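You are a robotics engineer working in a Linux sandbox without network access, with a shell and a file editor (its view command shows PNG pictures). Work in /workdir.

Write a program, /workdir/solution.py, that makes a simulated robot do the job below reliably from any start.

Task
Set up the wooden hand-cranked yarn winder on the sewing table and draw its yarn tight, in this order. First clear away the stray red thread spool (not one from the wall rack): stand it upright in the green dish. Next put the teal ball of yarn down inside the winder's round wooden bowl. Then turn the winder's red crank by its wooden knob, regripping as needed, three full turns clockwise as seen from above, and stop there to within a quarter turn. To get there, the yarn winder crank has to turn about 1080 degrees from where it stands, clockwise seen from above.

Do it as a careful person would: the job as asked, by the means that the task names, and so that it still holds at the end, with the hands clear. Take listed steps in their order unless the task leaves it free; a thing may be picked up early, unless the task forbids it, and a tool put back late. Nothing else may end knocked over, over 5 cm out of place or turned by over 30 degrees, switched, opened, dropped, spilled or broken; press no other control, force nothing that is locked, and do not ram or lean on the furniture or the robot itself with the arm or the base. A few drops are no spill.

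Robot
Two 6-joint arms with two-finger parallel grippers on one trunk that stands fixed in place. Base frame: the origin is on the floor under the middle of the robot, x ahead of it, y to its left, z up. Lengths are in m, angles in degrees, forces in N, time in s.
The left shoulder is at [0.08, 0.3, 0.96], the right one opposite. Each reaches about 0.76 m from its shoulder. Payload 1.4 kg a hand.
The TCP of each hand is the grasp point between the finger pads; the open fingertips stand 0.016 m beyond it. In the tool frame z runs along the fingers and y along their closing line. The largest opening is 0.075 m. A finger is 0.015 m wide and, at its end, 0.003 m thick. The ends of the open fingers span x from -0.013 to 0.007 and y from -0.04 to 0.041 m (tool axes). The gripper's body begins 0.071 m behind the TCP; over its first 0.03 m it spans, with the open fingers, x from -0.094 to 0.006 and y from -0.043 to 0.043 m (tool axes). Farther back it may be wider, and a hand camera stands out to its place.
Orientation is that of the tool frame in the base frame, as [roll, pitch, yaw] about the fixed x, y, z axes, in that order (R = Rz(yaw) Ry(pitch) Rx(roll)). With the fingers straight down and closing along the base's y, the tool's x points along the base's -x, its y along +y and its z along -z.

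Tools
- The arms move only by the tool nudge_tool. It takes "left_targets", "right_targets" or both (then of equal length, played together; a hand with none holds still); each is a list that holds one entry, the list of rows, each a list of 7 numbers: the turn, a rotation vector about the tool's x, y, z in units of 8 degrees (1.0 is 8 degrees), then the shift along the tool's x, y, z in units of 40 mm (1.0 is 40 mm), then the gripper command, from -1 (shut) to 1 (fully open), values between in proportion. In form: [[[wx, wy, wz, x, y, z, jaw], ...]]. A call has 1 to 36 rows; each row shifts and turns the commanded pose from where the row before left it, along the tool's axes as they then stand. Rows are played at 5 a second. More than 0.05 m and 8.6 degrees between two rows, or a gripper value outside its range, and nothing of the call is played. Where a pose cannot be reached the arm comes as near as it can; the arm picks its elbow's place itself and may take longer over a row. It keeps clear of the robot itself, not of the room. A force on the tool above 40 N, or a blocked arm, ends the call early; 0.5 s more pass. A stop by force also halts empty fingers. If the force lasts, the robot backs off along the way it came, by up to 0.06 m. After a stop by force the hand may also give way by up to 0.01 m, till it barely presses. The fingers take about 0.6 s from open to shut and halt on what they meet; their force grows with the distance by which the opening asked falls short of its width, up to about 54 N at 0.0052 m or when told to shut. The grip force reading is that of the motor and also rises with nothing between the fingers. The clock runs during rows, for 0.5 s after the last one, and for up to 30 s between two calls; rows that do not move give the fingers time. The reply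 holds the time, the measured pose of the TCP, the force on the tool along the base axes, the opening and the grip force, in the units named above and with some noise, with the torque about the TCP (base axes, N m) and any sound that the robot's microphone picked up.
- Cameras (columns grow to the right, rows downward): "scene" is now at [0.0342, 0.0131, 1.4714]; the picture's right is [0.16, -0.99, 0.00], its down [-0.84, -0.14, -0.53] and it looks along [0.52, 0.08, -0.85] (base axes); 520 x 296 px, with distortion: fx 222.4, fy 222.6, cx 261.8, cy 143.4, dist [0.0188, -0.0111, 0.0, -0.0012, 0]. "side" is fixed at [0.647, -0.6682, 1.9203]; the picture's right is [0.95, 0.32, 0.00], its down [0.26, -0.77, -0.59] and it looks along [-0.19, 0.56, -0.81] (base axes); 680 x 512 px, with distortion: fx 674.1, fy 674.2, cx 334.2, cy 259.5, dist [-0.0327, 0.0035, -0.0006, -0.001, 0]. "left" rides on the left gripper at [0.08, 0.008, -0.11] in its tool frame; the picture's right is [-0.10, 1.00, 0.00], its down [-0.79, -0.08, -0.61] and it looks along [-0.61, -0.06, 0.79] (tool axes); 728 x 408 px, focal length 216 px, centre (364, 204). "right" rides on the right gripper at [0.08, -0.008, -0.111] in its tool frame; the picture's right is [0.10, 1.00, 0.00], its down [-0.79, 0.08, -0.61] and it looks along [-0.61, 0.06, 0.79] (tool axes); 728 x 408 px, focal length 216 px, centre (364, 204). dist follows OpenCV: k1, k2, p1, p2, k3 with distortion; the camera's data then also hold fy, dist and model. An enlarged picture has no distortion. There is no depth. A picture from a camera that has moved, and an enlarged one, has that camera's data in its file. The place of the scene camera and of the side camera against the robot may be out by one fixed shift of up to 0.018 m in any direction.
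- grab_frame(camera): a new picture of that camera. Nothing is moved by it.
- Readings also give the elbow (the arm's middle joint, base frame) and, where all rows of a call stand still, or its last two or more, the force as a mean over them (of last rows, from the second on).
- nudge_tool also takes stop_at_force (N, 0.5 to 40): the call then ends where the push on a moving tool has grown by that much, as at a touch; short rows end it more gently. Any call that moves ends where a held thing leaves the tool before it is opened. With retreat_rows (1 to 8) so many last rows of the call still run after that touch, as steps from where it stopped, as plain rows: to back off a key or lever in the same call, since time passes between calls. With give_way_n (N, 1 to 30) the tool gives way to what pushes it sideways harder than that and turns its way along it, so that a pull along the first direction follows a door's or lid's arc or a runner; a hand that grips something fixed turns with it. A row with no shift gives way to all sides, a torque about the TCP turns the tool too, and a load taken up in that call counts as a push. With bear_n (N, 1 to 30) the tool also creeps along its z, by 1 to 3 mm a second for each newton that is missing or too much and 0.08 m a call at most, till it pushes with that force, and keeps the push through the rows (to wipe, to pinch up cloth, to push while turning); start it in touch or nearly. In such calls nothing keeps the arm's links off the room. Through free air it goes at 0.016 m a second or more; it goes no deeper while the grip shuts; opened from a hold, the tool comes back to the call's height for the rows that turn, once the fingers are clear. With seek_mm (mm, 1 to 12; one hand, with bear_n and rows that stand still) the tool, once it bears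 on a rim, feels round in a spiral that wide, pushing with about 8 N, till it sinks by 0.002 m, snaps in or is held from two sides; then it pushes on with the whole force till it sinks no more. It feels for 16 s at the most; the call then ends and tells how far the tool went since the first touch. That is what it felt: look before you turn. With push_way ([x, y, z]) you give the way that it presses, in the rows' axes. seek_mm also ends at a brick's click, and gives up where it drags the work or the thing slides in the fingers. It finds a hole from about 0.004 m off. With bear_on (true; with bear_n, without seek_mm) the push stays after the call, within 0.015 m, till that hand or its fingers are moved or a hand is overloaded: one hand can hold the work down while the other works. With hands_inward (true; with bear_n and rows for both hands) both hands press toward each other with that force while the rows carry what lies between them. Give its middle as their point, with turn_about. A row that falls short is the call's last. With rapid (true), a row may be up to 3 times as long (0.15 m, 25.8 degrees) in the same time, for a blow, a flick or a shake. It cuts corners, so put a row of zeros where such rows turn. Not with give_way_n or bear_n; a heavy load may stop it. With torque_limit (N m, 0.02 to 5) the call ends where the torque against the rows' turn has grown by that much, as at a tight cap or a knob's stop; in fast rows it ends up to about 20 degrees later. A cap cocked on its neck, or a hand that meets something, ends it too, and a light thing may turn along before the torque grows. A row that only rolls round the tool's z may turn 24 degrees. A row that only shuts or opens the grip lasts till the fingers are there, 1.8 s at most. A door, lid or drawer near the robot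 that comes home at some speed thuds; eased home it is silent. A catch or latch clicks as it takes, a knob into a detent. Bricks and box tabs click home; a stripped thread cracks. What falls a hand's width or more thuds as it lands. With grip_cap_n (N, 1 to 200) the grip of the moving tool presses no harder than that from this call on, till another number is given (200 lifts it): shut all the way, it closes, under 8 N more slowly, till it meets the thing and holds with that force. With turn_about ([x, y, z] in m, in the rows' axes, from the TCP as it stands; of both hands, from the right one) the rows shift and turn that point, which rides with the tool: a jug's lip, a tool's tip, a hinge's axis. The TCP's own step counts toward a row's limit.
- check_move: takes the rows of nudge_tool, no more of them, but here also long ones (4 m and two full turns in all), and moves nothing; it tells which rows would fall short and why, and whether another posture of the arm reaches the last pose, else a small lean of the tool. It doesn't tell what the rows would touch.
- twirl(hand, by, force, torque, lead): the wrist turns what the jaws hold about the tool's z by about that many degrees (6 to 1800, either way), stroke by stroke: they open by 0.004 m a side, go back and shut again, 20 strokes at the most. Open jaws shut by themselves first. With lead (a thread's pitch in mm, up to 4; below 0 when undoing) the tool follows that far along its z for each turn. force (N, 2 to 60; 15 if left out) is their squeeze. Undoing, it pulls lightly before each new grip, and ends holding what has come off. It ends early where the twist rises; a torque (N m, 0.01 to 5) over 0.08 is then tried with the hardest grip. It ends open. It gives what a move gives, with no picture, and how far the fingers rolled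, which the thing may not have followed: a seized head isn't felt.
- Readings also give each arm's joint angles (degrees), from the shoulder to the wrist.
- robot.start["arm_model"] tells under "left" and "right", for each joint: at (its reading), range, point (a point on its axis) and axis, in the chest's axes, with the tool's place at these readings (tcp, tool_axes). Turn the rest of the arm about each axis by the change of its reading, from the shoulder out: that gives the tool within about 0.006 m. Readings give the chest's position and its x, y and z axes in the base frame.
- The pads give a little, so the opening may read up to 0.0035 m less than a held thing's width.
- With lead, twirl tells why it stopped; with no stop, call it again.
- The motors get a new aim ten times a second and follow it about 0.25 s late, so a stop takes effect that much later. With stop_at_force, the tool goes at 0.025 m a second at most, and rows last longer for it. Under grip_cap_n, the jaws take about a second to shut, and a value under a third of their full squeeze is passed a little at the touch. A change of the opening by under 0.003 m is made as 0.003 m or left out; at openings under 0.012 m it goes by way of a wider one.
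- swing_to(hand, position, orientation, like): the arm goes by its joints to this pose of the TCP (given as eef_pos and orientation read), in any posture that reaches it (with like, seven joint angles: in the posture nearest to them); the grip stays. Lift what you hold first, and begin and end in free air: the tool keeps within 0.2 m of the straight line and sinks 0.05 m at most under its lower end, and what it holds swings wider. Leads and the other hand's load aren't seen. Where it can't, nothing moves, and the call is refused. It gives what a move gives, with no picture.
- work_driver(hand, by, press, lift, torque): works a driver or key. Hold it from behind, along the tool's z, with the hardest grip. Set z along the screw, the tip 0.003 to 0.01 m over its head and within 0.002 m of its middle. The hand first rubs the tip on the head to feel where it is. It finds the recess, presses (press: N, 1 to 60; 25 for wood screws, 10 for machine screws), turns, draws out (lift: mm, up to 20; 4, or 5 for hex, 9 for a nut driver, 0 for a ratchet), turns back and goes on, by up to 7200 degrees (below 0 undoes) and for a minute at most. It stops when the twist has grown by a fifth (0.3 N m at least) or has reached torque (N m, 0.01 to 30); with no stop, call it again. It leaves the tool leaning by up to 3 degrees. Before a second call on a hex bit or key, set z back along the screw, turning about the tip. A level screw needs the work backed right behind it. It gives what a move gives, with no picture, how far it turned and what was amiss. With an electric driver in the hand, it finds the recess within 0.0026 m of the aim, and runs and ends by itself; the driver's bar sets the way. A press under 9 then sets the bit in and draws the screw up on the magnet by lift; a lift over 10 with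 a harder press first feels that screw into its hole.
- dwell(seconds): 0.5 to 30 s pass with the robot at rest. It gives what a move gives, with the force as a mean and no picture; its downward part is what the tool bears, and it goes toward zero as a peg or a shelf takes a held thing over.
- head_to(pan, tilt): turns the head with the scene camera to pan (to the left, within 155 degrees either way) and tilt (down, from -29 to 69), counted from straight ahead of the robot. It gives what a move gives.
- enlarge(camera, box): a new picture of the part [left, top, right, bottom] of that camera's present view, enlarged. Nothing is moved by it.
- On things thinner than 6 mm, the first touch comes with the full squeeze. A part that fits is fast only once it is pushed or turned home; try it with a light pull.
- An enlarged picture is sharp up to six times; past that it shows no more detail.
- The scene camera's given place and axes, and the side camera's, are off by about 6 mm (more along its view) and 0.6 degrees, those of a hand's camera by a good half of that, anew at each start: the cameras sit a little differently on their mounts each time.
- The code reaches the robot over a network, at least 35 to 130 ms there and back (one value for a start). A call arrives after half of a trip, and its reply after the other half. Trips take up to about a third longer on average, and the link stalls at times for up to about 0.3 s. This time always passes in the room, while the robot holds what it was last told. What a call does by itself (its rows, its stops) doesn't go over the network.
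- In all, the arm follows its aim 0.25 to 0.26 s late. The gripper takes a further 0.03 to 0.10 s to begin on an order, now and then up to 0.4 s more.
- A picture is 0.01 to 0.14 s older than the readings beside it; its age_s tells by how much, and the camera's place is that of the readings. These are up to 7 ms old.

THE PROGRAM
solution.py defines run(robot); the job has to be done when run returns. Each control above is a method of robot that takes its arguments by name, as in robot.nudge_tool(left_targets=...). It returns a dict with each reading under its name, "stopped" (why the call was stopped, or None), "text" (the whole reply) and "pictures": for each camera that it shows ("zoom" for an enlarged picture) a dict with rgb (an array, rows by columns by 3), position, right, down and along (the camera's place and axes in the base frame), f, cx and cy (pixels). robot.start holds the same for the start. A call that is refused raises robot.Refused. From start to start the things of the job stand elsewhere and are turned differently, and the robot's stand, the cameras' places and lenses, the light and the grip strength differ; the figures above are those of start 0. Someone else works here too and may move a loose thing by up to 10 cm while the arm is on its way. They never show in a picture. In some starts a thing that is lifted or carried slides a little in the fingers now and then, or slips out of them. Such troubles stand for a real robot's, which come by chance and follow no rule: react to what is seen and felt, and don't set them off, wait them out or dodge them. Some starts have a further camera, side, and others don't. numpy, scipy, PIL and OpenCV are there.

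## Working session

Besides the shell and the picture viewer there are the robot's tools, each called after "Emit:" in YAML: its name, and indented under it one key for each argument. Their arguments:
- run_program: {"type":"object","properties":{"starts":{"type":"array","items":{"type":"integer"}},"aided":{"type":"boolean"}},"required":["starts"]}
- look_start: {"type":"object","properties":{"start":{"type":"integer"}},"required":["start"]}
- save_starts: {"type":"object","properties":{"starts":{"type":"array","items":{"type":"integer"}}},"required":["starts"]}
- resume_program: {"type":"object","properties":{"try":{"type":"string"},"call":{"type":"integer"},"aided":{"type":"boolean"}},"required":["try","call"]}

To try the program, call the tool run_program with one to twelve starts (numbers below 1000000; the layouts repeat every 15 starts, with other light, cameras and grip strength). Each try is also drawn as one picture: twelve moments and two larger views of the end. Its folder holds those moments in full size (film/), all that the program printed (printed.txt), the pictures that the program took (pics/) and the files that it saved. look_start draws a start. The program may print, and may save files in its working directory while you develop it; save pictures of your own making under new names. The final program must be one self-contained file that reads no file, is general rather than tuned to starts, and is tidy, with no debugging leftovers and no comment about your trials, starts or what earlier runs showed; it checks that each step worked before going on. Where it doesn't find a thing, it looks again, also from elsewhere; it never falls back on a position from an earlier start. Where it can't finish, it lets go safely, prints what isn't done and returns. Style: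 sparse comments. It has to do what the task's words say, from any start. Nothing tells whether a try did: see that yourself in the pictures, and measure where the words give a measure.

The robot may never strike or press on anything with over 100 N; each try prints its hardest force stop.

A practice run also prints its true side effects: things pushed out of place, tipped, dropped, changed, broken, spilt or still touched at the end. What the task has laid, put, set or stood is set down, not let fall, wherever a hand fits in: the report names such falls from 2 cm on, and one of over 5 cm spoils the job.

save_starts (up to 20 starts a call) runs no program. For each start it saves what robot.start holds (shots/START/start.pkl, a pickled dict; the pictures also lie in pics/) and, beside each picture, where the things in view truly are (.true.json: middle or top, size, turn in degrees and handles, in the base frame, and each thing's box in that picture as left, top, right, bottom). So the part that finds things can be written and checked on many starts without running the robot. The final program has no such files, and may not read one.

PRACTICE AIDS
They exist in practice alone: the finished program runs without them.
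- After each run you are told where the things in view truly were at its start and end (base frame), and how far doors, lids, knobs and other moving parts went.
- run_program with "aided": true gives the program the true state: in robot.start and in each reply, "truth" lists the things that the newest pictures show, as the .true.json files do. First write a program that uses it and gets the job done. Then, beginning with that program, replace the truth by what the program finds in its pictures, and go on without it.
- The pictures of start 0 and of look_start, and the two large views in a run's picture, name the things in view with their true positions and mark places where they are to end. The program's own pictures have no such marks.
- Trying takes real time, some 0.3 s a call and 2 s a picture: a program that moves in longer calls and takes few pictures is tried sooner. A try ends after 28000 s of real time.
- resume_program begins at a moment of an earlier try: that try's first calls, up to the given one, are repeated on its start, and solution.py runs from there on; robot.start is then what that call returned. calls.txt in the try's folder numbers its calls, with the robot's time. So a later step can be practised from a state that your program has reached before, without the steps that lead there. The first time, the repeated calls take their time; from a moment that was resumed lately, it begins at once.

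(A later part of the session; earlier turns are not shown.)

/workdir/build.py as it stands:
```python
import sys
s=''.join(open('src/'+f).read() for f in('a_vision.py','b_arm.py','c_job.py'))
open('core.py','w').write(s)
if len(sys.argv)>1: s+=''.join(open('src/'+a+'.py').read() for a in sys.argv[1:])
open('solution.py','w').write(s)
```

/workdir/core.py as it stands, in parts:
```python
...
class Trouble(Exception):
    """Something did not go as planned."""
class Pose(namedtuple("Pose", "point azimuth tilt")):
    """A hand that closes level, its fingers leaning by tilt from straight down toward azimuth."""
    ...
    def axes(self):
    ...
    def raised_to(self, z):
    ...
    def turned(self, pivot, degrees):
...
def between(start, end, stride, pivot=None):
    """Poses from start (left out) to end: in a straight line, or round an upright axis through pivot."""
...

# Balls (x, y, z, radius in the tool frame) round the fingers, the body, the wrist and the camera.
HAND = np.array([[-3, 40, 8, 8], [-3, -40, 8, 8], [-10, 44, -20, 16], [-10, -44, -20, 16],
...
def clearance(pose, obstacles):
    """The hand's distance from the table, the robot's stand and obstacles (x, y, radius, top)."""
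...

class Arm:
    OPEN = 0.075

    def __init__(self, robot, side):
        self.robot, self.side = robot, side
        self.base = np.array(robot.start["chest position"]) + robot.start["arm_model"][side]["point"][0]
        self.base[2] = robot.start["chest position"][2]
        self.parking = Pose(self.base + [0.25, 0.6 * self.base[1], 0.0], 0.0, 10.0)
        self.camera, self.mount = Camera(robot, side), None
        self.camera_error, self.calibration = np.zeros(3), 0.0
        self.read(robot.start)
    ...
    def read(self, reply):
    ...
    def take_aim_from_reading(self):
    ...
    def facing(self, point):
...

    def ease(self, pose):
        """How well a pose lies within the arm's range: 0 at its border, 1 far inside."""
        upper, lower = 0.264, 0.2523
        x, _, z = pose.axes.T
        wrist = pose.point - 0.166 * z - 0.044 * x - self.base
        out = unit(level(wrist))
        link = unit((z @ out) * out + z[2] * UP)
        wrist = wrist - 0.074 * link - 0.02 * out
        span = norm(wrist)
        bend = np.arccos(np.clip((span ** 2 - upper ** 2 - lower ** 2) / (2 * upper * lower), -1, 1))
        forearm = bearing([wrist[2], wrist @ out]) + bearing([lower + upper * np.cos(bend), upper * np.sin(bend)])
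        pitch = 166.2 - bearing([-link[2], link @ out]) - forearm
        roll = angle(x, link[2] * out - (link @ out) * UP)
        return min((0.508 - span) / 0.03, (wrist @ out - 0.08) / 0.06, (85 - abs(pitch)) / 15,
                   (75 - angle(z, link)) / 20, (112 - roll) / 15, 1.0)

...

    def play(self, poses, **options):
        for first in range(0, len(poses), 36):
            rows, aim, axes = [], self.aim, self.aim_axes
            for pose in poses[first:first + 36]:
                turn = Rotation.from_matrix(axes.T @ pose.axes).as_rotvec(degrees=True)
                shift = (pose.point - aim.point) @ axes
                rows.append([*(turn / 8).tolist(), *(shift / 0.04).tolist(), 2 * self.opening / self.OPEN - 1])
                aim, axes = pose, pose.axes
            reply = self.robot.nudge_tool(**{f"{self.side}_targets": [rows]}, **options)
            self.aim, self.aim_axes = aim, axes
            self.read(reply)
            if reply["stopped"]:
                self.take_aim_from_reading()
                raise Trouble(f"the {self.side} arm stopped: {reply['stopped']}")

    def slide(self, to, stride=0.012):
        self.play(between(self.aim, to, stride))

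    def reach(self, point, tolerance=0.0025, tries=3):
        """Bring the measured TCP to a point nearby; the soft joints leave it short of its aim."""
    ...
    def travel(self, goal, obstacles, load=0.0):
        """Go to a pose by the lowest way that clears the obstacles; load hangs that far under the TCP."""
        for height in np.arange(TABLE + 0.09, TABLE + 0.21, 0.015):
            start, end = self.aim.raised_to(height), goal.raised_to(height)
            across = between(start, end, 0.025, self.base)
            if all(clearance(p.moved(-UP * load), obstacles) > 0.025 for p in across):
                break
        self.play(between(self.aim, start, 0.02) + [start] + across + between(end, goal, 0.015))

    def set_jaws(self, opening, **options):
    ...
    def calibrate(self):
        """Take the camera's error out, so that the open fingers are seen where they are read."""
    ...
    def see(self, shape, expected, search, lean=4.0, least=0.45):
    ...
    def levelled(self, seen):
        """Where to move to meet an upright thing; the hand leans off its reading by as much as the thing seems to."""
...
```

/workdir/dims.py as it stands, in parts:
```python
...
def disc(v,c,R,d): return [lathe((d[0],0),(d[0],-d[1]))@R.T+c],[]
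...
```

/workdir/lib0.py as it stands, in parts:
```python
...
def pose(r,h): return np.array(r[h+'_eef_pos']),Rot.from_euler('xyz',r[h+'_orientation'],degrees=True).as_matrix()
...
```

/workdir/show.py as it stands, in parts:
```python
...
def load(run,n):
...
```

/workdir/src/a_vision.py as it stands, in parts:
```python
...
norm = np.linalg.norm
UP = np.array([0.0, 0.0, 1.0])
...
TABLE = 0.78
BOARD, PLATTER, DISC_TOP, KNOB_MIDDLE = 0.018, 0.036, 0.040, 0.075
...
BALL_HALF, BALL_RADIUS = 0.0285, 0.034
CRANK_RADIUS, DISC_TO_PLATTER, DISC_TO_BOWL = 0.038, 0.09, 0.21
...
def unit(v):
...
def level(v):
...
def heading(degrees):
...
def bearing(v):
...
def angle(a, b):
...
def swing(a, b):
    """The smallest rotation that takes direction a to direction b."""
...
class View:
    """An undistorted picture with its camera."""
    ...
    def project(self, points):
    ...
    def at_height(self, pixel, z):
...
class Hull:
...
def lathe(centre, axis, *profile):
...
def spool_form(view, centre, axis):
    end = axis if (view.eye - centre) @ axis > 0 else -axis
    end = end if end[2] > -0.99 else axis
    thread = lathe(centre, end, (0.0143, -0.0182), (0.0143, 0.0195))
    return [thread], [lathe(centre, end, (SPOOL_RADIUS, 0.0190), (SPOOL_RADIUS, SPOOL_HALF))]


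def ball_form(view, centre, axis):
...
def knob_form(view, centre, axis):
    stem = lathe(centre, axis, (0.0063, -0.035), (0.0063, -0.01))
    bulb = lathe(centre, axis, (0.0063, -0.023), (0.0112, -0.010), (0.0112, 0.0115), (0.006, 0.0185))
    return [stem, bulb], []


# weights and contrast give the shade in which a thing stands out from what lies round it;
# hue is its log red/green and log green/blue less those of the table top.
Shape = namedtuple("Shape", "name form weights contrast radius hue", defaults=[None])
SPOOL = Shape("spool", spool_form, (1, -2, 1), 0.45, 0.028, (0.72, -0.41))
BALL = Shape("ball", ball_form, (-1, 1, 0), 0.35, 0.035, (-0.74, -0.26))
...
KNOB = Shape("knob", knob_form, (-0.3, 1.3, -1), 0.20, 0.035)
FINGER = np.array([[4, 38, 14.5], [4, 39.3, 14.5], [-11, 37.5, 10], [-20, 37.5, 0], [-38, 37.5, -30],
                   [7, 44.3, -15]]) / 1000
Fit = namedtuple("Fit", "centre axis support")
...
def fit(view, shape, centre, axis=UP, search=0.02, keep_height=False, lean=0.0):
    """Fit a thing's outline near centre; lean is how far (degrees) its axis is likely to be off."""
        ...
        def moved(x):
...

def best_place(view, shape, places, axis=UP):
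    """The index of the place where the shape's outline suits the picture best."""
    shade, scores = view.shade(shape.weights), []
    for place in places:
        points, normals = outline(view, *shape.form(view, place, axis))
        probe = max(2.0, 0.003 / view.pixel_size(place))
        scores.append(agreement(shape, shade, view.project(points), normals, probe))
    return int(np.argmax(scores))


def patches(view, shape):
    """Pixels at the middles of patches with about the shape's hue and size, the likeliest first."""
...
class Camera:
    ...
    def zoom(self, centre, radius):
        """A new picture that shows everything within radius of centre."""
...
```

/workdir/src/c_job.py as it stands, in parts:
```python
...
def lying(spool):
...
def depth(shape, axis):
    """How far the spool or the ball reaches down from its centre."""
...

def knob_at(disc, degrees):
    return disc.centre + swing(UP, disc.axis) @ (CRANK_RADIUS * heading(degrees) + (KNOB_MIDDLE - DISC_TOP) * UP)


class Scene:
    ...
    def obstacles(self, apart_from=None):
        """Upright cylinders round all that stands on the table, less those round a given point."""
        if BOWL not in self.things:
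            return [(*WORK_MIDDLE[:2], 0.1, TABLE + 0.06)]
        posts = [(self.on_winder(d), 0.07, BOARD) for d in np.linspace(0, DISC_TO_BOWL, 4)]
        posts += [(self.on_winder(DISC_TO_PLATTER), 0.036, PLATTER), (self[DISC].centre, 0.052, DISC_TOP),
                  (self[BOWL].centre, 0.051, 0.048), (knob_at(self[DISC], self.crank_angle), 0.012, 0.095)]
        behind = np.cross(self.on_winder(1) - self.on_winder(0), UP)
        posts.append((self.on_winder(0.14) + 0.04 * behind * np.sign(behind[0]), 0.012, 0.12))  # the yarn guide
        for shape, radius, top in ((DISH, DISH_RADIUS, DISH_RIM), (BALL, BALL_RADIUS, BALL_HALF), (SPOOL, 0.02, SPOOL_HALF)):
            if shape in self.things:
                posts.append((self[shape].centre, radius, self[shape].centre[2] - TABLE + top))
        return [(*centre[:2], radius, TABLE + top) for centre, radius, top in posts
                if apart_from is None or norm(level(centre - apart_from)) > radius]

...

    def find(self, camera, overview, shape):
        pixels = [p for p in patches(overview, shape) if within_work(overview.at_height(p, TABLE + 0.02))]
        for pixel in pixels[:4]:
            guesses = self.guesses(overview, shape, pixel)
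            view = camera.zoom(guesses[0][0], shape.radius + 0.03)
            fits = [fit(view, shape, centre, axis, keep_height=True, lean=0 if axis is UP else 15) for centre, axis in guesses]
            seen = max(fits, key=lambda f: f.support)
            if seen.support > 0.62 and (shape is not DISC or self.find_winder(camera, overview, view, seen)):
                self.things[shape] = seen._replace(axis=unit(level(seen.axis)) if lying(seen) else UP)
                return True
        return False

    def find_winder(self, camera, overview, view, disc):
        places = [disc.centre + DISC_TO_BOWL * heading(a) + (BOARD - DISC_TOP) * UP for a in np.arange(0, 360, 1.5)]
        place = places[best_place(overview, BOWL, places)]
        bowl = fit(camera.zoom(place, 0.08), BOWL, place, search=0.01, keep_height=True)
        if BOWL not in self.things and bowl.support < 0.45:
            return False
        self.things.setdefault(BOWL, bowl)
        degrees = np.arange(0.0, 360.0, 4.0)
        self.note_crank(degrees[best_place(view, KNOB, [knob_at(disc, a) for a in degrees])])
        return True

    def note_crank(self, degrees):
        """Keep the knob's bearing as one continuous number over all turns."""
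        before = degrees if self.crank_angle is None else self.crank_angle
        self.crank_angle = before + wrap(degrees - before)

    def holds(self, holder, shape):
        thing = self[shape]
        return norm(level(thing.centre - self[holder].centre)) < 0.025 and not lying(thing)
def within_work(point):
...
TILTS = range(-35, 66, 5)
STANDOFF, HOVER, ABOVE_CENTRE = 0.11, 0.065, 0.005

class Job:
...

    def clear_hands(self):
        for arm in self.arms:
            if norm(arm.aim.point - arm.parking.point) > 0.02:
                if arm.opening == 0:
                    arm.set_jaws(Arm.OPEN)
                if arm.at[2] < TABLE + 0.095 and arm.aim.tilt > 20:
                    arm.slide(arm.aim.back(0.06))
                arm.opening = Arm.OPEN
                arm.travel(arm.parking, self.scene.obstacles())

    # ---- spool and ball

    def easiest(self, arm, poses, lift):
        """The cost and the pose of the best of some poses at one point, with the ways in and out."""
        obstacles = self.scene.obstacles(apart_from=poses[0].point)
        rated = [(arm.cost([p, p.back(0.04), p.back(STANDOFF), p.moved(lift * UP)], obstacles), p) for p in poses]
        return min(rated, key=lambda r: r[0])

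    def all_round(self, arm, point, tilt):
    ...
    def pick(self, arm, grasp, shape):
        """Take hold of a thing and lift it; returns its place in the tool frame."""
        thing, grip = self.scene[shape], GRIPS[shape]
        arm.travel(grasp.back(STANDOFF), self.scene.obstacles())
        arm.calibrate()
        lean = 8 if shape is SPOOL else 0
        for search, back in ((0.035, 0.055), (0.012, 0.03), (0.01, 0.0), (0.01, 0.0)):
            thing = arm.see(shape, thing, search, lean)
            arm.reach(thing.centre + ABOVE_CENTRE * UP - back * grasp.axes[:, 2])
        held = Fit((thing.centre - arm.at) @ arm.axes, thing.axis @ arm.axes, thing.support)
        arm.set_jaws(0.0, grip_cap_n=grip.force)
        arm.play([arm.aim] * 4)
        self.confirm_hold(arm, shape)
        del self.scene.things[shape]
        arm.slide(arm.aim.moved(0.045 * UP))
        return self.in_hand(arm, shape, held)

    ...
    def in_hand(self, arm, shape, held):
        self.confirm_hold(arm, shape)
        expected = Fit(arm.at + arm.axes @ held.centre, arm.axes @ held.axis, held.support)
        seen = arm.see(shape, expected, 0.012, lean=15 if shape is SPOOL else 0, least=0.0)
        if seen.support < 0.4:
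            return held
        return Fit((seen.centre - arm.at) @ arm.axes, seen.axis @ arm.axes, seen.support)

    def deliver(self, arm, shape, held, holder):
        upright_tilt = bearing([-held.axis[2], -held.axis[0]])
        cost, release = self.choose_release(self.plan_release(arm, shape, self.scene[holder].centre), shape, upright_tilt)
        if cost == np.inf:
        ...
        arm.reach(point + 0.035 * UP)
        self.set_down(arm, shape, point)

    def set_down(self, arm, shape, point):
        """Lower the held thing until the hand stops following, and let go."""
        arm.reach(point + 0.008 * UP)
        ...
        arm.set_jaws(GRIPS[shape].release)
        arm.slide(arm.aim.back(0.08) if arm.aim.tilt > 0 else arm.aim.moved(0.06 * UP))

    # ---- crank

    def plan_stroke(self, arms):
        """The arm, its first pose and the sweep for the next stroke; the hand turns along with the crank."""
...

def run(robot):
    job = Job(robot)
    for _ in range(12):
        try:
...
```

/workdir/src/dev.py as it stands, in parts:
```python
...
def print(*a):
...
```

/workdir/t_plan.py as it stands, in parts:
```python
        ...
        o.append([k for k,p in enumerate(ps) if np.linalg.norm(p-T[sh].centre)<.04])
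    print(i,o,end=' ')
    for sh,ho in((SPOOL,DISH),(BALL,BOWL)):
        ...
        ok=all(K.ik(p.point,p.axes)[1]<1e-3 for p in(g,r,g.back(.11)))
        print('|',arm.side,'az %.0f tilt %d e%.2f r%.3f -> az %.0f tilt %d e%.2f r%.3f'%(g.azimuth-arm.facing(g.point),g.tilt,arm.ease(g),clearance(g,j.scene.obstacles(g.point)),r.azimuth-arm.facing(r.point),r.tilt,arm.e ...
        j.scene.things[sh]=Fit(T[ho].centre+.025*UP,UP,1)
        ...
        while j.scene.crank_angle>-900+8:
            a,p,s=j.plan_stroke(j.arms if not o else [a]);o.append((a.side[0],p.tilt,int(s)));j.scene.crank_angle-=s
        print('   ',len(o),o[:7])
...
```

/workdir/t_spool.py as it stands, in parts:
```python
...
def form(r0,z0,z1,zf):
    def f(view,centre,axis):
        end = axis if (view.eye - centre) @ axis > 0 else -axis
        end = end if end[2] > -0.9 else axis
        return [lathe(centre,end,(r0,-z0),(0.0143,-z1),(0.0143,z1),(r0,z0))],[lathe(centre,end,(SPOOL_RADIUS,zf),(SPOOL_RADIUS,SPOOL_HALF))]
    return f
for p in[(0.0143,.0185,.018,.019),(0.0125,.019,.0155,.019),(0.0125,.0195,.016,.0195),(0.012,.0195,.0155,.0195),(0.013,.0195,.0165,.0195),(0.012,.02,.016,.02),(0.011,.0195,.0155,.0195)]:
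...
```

```bash
cd /workdir && python3 - <<'E'
s=open('src/a_vision.py').read()
s=s.replace('''    end = end if end[2] > -0.99 else axis
    thread = lathe(centre, end, (0.0143, -0.0182), (0.0143, 0.0195))
''','''    end = end if end[2] > -0.9 else axis
    thread = lathe(centre, end, (0.0115, -0.019), (0.0143, -0.0155), (0.0143, 0.0155), (0.0115, 0.019))
''')
s=s.replace("(0.0112, -0.010), (0.0112, 0.0115)","(0.0109, -0.010), (0.0109, 0.0115)")
s=s.replace("(0.72, -0.41))","(0.73, -0.35))")
s=s.replace('''def best_place(''','''
def squeezed_ball(way, gap):
    """The ball between the fingers: narrower along way, and bulging across it."""
    narrow = min((gap + 0.0055) / (2 * BALL_RADIUS), 1.0)
    strain = narrow * np.outer(way, way) + narrow ** -0.25 * (np.eye(3) - np.outer(way, way))
    return BALL._replace(form=lambda view, centre, axis: ([centre + ball_form(view, 0.0, axis)[0][0] @ strain], []))


def best_place(''').replace("\n\n\n\ndef squeezed","\n\n\ndef squeezed")
open('src/a_vision.py','w').write(s)

s=open('src/b_arm.py').read()
a=s.index("# Balls (x, y");b=s.index("class Arm:")
s=s[:a]+'''# Balls round the fingers, the body, the wrist and the camera: x, y, z in the tool frame, radius, room wanted.
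HAND = np.array([[-3, 40, 8, 8, 18], [-3, -40, 8, 8, 18], [-10, 44, -20, 16, 18], [-10, -44, -20, 16, 18],
                 [-25, 42, -58, 28, 25], [-25, -42, -58, 28, 25], [-72, 25, -92, 28, 25], [-72, -25, -92, 28, 25],
                 [-44, 0, -150, 55, 30], [45, 0, -135, 14, 30], [87, 0, -119, 16, 45]]) / 1000


def gaps(pose, obstacles):
    """How far each ball of the hand is from the table, the robot's stand and the obstacles (x, y, radius, top)."""
    centres = pose.point + HAND[:, :3] @ pose.axes.T
    posts = np.array([(0.06, 0.3, 0.06, 1.0), (0.06, -0.3, 0.06, 1.0), *obstacles])
    aside = np.c_[norm(centres[:, None, :2] - posts[:, :2], axis=2) - posts[:, 2], centres[:, 0] - 0.16]
    above = centres[:, 2:] - np.append(posts[:, 3], 0.85)
    distance = np.hypot(aside.clip(0), above.clip(0)).min(1)
    distance[4:] = np.minimum(distance[4:], centres[4:, 2] - TABLE)
    return distance - HAND[:, 3]


'''+s[b:]
a=s.index("    def ease(");b=s.index("    def play(")
s=s[:a]+'''    def posture(self, pose):
        """The span from shoulder to wrist, how far out the wrist is, and the wrist's pitch, yaw and roll."""
        upper, lower = 0.264, 0.2523
        x, _, z = pose.axes.T
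        wrist = pose.point - 0.166 * z - 0.044 * x - self.base
        out = unit(level(wrist))
        link = unit((z @ out) * out + z[2] * UP)
        wrist = wrist - 0.074 * link - 0.02 * out
        bend = np.arccos(np.clip((wrist @ wrist - upper ** 2 - lower ** 2) / (2 * upper * lower), -1, 1))
        forearm = bearing([wrist[2], wrist @ out]) + bearing([lower + upper * np.cos(bend), upper * np.sin(bend)])
        pitch = 166.2 - bearing([-link[2], link @ out]) - forearm
        return norm(wrist), wrist @ out, pitch, angle(z, link), angle(x, link[2] * out - (link @ out) * UP)

    def ease(self, pose):
        """How well a pose lies within the arm's range: 0 at its border, 1 far inside."""
        span, out, pitch, yaw, roll = self.posture(pose)
        return min((self.SPAN - span) / 0.02, (out - 0.08) / 0.06, (85 - abs(pitch)) / 15, (75 - yaw) / 20,
                   (112 - roll) / 15, 1.0)

    def cost(self, poses, obstacles, error=0.0):
        """Low for poses that are easy to reach and leave room round the hand; infinite if they are not."""
        ease = min(self.ease(pose) for pose in poses)
        if ease <= 0:
            return np.inf
        room = np.min([gaps(pose.moved(-error), obstacles) for pose in poses], axis=0) / HAND[:, 4]
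        if room.min() <= 0:
            return np.inf
        askew = poses[0].azimuth - self.facing(poses[0].point)
        return 0.6 * (1 - ease) ** 2 + 2 * ((1 - room).clip(0) ** 2).sum() + (askew / 100) ** 2

    def stretched(self, pose):
        """The pose, with the fingers leaning further out if the arm falls short otherwise."""
        for more in range(13):
            if self.posture(pose._replace(tilt=pose.tilt + more))[0] < self.SPAN:
                return pose._replace(tilt=pose.tilt + more)
        raise Trouble(f"the {self.side} arm cannot reach so far")

'''+s[b:]
s=s.replace("    OPEN = 0.075\n","    OPEN, SPAN = 0.075, 0.511\n")
s=s.replace('''            if reply["stopped"]:
                self.take_aim_from_reading()
                raise Trouble(f"the {self.side} arm stopped: {reply['stopped']}")
''','''            if reply["stopped"] or "out of reach" in reply["text"]:
                self.take_aim_from_reading()
                raise Trouble(f"the {self.side} arm stopped: {reply['stopped'] or 'out of reach'}")
''')
s=s.replace("self.play(between(self.aim, to, stride))","self.play(between(self.aim, self.stretched(to), stride))")
s=s.replace('''            start, end = self.aim.raised_to(height), goal.raised_to(height)
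''','''            start, end = self.stretched(self.aim.raised_to(height)), self.stretched(goal.raised_to(height))
''')
s=s.replace("clearance(p.moved(-UP * load), obstacles) > 0.025","gaps(p.moved(-UP * load), obstacles).min() > 0.028")
s=s.replace("between(end, goal, 0.015))","between(end, self.stretched(goal), 0.015))")
open('src/b_arm.py','w').write(s)

s=open('src/c_job.py').read()
s=s.replace('''def knob_at(disc, degrees):
    return disc.centre + swing(UP, disc.axis) @ (CRANK_RADIUS * heading(degrees) + (KNOB_MIDDLE - DISC_TOP) * UP)
''','''def knob_at(pivot, degrees):
    return pivot + CRANK_RADIUS * heading(degrees) + (KNOB_MIDDLE - DISC_TOP) * UP
''')
s=s.replace("knob_at(self[DISC], self.crank_angle)","knob_at(self[DISC].centre, self.crank_angle)")
a=s.index("    def find(self");b=s.index("    def note_crank")
s=s[:a]+'''    def find(self, camera, overview, shape):
        """Look for a thing where it was last, then wherever its colour shows."""
        pixels = [p for p in patches(overview, shape) if within_work(overview.at_height(p, TABLE + 0.02))][:5]
        if shape in self.things:
            pixels.insert(0, overview.project(self[shape].centre + 0.016 * UP * (shape is DISH)))
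        for pixel in pixels:
            guesses = self.guesses(overview, shape, pixel)
            view = camera.zoom(guesses[0][0], shape.radius + 0.03)
            fits = [fit(view, shape, centre, axis, 0.025, keep_height=True, lean=0 if axis is UP else 15)
                    for centre, axis in guesses]
            seen = max(fits, key=lambda f: f.support)
            if seen.support > shape.sure and (shape is not DISC or self.find_winder(camera, overview, view, seen.centre)):
                self.things[shape] = seen._replace(axis=unit(level(seen.axis)) if lying(seen) else UP)
                return True
        return False

    def find_winder(self, camera, overview, view, pivot):
        """Find the bowl and the knob that go with a crank's disc."""
        if BOWL not in self.things:
            places = [pivot + DISC_TO_BOWL * heading(a) + (BOARD - DISC_TOP) * UP for a in np.arange(0, 360, 1.5)]
            place = places[best_place(overview, BOWL, places)]
            bowl = fit(camera.zoom(place, 0.08), BOWL, place, search=0.01, keep_height=True)
            if bowl.support < BOWL.sure:
                return False
            self.things[BOWL] = bowl
        degrees = np.arange(0.0, 360.0, 4.0)
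        self.note_crank(degrees[best_place(view, KNOB, [knob_at(pivot, a) for a in degrees])])
        return True

'''+s[b:]
a=s.index("    def clear_hands");b=s.index("    # ---- spool and ball")
s=s[:a]+'''    def clear_hands(self):
        for arm in self.arms:
            if norm(arm.aim.point - arm.parking.point) > 0.02:
                if arm.opening == 0:
                    arm.set_jaws(Arm.OPEN)
                if arm.at[2] < TABLE + 0.1:
                    arm.slide(arm.aim.back(0.085))
                arm.opening = Arm.OPEN
                arm.travel(arm.parking, self.scene.obstacles())

'''+s[b:]
s=s.replace('''        lean = 8 if shape is SPOOL else 0
        for search, back in ((0.035, 0.055), (0.012, 0.03), (0.01, 0.0), (0.01, 0.0)):
            thing = arm.see(shape, thing, search, lean)
            arm.reach(thing.centre + ABOVE_CENTRE * UP - back * grasp.axes[:, 2])
''','''        axis, lean = thing.axis, 10 if lying(thing) else 1.5
        for search, back in ((0.035, 0.055), (0.012, 0.03), (0.01, 0.0), (0.01, 0.0)):
            thing = arm.see(shape, thing._replace(axis=axis), search, lean)
            arm.reach(thing.centre + ABOVE_CENTRE * UP - back * arm.axes[:, 2])
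''')
s=s.replace('''        seen = arm.see(shape, expected, 0.012, lean=15 if shape is SPOOL else 0, least=0.0)
''','''        if shape is BALL:
            seen = arm.see(squeezed_ball(arm.axes[:, 1], arm.gap), expected, 0.012, lean=0.0, least=0.0)
        else:
            seen = arm.see(shape, expected, 0.012, lean=4.0, least=0.0)
''')
s=s.replace('''        self.set_down(arm, shape, point)
''','''        self.set_down(arm, shape, point)
        self.scene.things[shape] = Fit(self.scene[holder].centre + depth(shape, UP) * UP, UP, 0.0)
''')
s=s.replace('''        arm.slide(arm.aim.back(0.08) if arm.aim.tilt > 0 else arm.aim.moved(0.06 * UP))
''','')
a=s.index("    def plan_stroke");b=s.index("def run(robot)")
s=s[:a]+'''    def plan_stroke(self, arms, pivot, knob):
        """The arm, its first pose and the sweep for the next stroke; the hand turns along with the crank."""
        error = pivot - self.scene[DISC].centre
        obstacles = self.scene.obstacles(apart_from=knob_at(pivot - error, self.scene.crank_angle))
        plans = []
        for arm, tilt, most in product(arms, range(40, 69, 4), range(20, 81, 10)):
            sweep = min(most, self.scene.crank_angle - self.crank_goal)
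            middle = Pose(knob + ABOVE_CENTRE * UP, 0.0, tilt).turned(pivot, -sweep / 2)
            middle = middle._replace(azimuth=arm.facing(middle.point))
            poses = [middle.turned(pivot, sweep * t) for t in (0, 0.25, -0.25, -0.5, 0.5)]
            plans.append((arm.cost(poses, obstacles, error) + 25 / sweep + (tilt / 120) ** 2, arm, poses[-1], sweep))
        cost, *plan = min(plans, key=lambda plan: plan[0])
        if cost == np.inf:
            raise Trouble("the knob is out of reach")
        return plan

    def see_knob(self, arm, knob):
        seen = arm.see(KNOB, Fit(knob, UP, 0.0), 0.01, lean=5.0, least=0.0)
        return seen.centre if seen.support > KNOB.sure else knob

    def wind(self):
        scene = self.scene
        pivot = scene[DISC].centre
        arm, start, _ = self.plan_stroke(self.arms, pivot, knob_at(pivot, scene.crank_angle))
        arm.travel(start.back(STANDOFF).moved(0.03 * UP), scene.obstacles())
        arm.calibrate()
        pivot = arm.levelled(arm.see(DISC, scene[DISC], 0.035))
        knob = knob_at(pivot, scene.crank_angle)
        arm.opening = ROUND_KNOB
        arm.slide(self.plan_stroke([arm], pivot, knob)[1].back(0.045))
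        knob = self.see_knob(arm, knob)
        while scene.crank_angle - self.crank_goal > 8:
            _, start, sweep = self.plan_stroke([arm], pivot, knob)
            arm.slide(start)
            knob = self.see_knob(arm, knob)
            arm.reach(knob + ABOVE_CENTRE * UP, tolerance=0.004, tries=2)
            scene.note_crank(bearing(knob - pivot))
            knob = self.stroke(arm, pivot, knob, sweep)

    def stroke(self, arm, pivot, knob, sweep):
        """Grip the knob, carry it clockwise by sweep and let go; returns where it has got to."""
        arm.set_jaws(0.0, grip_cap_n=35)
        if not 0.016 < arm.gap < 0.03:
            raise Trouble("the knob is not in the hand")
        held = (knob - arm.at) @ arm.axes
        try:
            arm.play(between(arm.aim, arm.aim._replace(point=arm.at).turned(pivot, -sweep), 0.005, pivot))
        finally:
            knob = arm.at + arm.axes @ held
            self.scene.note_crank(bearing(knob - pivot))
        arm.set_jaws(ROUND_KNOB)
        return knob


'''+s[b:]
s=s.replace("STANDOFF, HOVER, ABOVE_CENTRE = 0.11, 0.065, 0.005","STANDOFF, HOVER, ABOVE_CENTRE, ROUND_KNOB = 0.11, 0.065, 0.005, 0.052")
s=s.replace("        for _ in range(12):","        for _ in range(12):")
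open('src/c_job.py','w').write(s)

s=open('src/a_vision.py').read()
a=s.index("# weights and contrast");b=s.index("FINGER = ")
s=s[:a]+'''# weights and contrast give the shade in which a thing stands out from what lies round it; sure is the share
# of its outline that has to show; hue is its log red/green and log green/blue less those of the table top.
Shape = namedtuple("Shape", "name form weights contrast radius sure hue", defaults=[0.6, None])
SPOOL = Shape("spool", spool_form, (1, -2, 1), 0.45, 0.028, 0.68, (0.73, -0.35))
BALL = Shape("ball", ball_form, (-1, 1, 0), 0.35, 0.035, 0.55, (-0.74, -0.27))
DISH = Shape("dish", dish_form, (-1, 1, 0), 0.15, 0.062, 0.6, (-0.31, -0.17))
DISC = Shape("crank", disc_form, (1, -2, 1), 0.25, 0.055, 0.6, (0.71, -0.13))
BOWL = Shape("bowl", bowl_form, (-1, 1.3, 0), 0.25, 0.060, 0.45)
KNOB = Shape("knob", knob_form, (-0.3, 1.3, -1), 0.20, 0.035, 0.62)
'''+s[b:]
open('src/a_vision.py','w').write(s)
s=open('t_plan.py').read()
s=s.replace("clearance(g,j.scene.obstacles(g.point))","gaps(g,j.scene.obstacles(g.point)).min()").replace("clearance(r,j.scene.obstacles(r.point))","gaps(r,j.scene.obstacles(r.point)).min()")
s=s.replace("j.plan_stroke(j.arms if not o else [a])","j.plan_stroke(j.arms if not o else [a],T[DISC].centre,knob_at(T[DISC].centre,j.scene.crank_angle))").replace("print(i,o,end=' ')","print(i,end=' ')")
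open('t_plan.py','w').write(s)
E
python3 build.py dev; python3 t_plan.py; cat > t_ball.py <<'E'
from core import *
import show,pickle,sys
np.set_printoptions(precision=1,suppress=True,linewidth=200)
for run,ns,gaps_ in(('runs/006_start1',(29,31),(.048,.0466)),):
    L=pickle.load(open(run+'/log.pkl','rb'))
    for n,g in zip(ns,gaps_):
        l=[l for l in L if l['pic']==n][0];d=show.load(run,n);v=View(d,l['eye']-d['position'])
        way=unit(level(v.axes[0]*.995+0))
        f=fit(v,squeezed_ball(way,g),l['guess'],UP,0.012);print(f.support,(f.centre-l['guess'])*1000)
E
python3 t_ball.py
```

```text
0 | right az 15 tilt 45 e1.00 r0.023 -> az 0 tilt 45 e1.00 r0.039 True 0.7s| left az 0 tilt 40 e1.00 r0.053 -> az 0 tilt 45 e1.00 r0.035 True 0.7s
    14 [('r', 44, 80), ('r', 52, 80), ('r', 52, 80), ('r', 44, 80), ('r', 40, 80), ('r', 48, 80), ('r', 48, 80)]
1 | right az 15 tilt 50 e1.00 r0.025 -> az 0 tilt 50 e1.00 r0.026 True 0.7s| left az 0 tilt 40 e1.00 r0.053 -> az 0 tilt 40 e1.00 r0.034 True 0.7s
    14 [('r', 48, 80), ('r', 56, 80), ('r', 56, 80), ('r', 48, 80), ('r', 40, 80), ('r', 52, 80), ('r', 52, 80)]
2 | right az 15 tilt 55 e1.00 r0.026 -> az 0 tilt 50 e1.00 r0.026 True 0.6s| left az 0 tilt 35 e1.00 r0.064 -> az 0 tilt 35 e1.00 r0.031 True 0.7s
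    14 [('r', 48, 70), ('r', 60, 80), ('r', 60, 80), ('r', 56, 80), ('r', 44, 80), ('r', 60, 80), ('r', 60, 80)]
3 | right az 0 tilt 45 e1.00 r0.018 -> az 0 tilt 45 e1.00 r0.039 True 0.7s| left az 15 tilt 40 e1.00 r0.046 -> az 0 tilt 40 e1.00 r0.034 True 0.6s
4 | right az 0 tilt 45 e1.00 r0.018 -> az 0 tilt 45 e1.00 r0.039 True 0.7s| left az 15 tilt 40 e1.00 r0.044 -> az 0 tilt 40 e1.00 r0.034 True 0.7s
5 | right az 0 tilt 45 e1.00 r0.016 -> az 0 tilt 45 e1.00 r0.039 True 0.7s| left az 0 tilt 40 e1.00 r0.053 -> az 0 tilt 45 e1.00 r0.035 True 0.7s
6 | right az 0 tilt 50 e0.89 r0.020 -> az 0 tilt 50 e1.00 r0.026 True 0.6s| left az 0 tilt 35 e1.00 r0.061 -> az 0 tilt 35 e1.00 r0.031 True 0.7s
7 | right az 15 tilt 45 e0.90 r0.025 -> az 0 tilt 45 e1.00 r0.039 True 0.7s| left az 0 tilt 40 e1.00 r0.053 -> az 15 tilt 40 e1.00 r0.026 True 0.6s
8 | right az 0 tilt 45 e1.00 r0.018 -> az -15 tilt 45 e1.00 r0.039 True 0.7s| left az 0 tilt 40 e1.00 r0.053 -> az 0 tilt 40 e1.00 r0.034 True 0.7s
9 | right az 0 tilt 50 e0.88 r0.020 -> az 0 tilt 45 e1.00 r0.039 True 0.7s| left az 0 tilt 40 e1.00 r0.053 -> az 0 tilt 40 e1.00 r0.032 True 0.6s
10 | right az 0 tilt 45 e1.00 r0.018 -> az 0 tilt 45 e1.00 r0.039 True 0.7s| left az 0 tilt 40 e1.00 r0.053 -> az 0 tilt 40 e1.00 r0.034 True 0.7s
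11 | right az 0 tilt 50 e0.88 r0.020 -> az 0 tilt 45 e1.00 r0.039 True 0.7s| left az 0 tilt 40 e1.00 r0.053 -> az 0 tilt 40 e1.00 r0.032 True 0.7s
12 | left az 15 tilt 55 e1.00 r0.007 -> az 0 tilt 45 e1.00 r0.039 True 0.7s| left az 15 tilt 45 e1.00 r0.027 -> az 0 tilt 50 e1.00 r0.031 True 0.7s
    21 [('r', 60, 60), ('r', 64, 50), ('r', 64, 40), ('r', 64, 40), ('r', 64, 50), ('r', 60, 60), ('r', 60, 80)]
13 | right az 0 tilt 45 e1.00 r0.018 -> az 0 tilt 45 e1.00 r0.039 True 0.7s| left az 0 tilt 40 e1.00 r0.053 -> az 0 tilt 40 e1.00 r0.034 True 0.6s
14 | right az 0 tilt 50 e0.82 r0.017 -> az 0 tilt 45 e1.00 r0.039 True 0.6s| left az -45 tilt 45 e1.00 r0.038 -> az -15 tilt 55 e1.00 r0.032 True 0.6s
    16 [('r', 56, 80), ('r', 60, 60), ('r', 60, 60), ('r', 60, 70), ('r', 56, 80), ('r', 56, 80), ('r', 60, 60)]
[1.0, 1.0] Pose(point=array([0.31, 0.48, 0.96]), azimuth=0.0, tilt=10.0)
0.953125 [ 5.1 -4.9 -1.1]
0.765625 [ 0.2 -7.4 -1.1]
```

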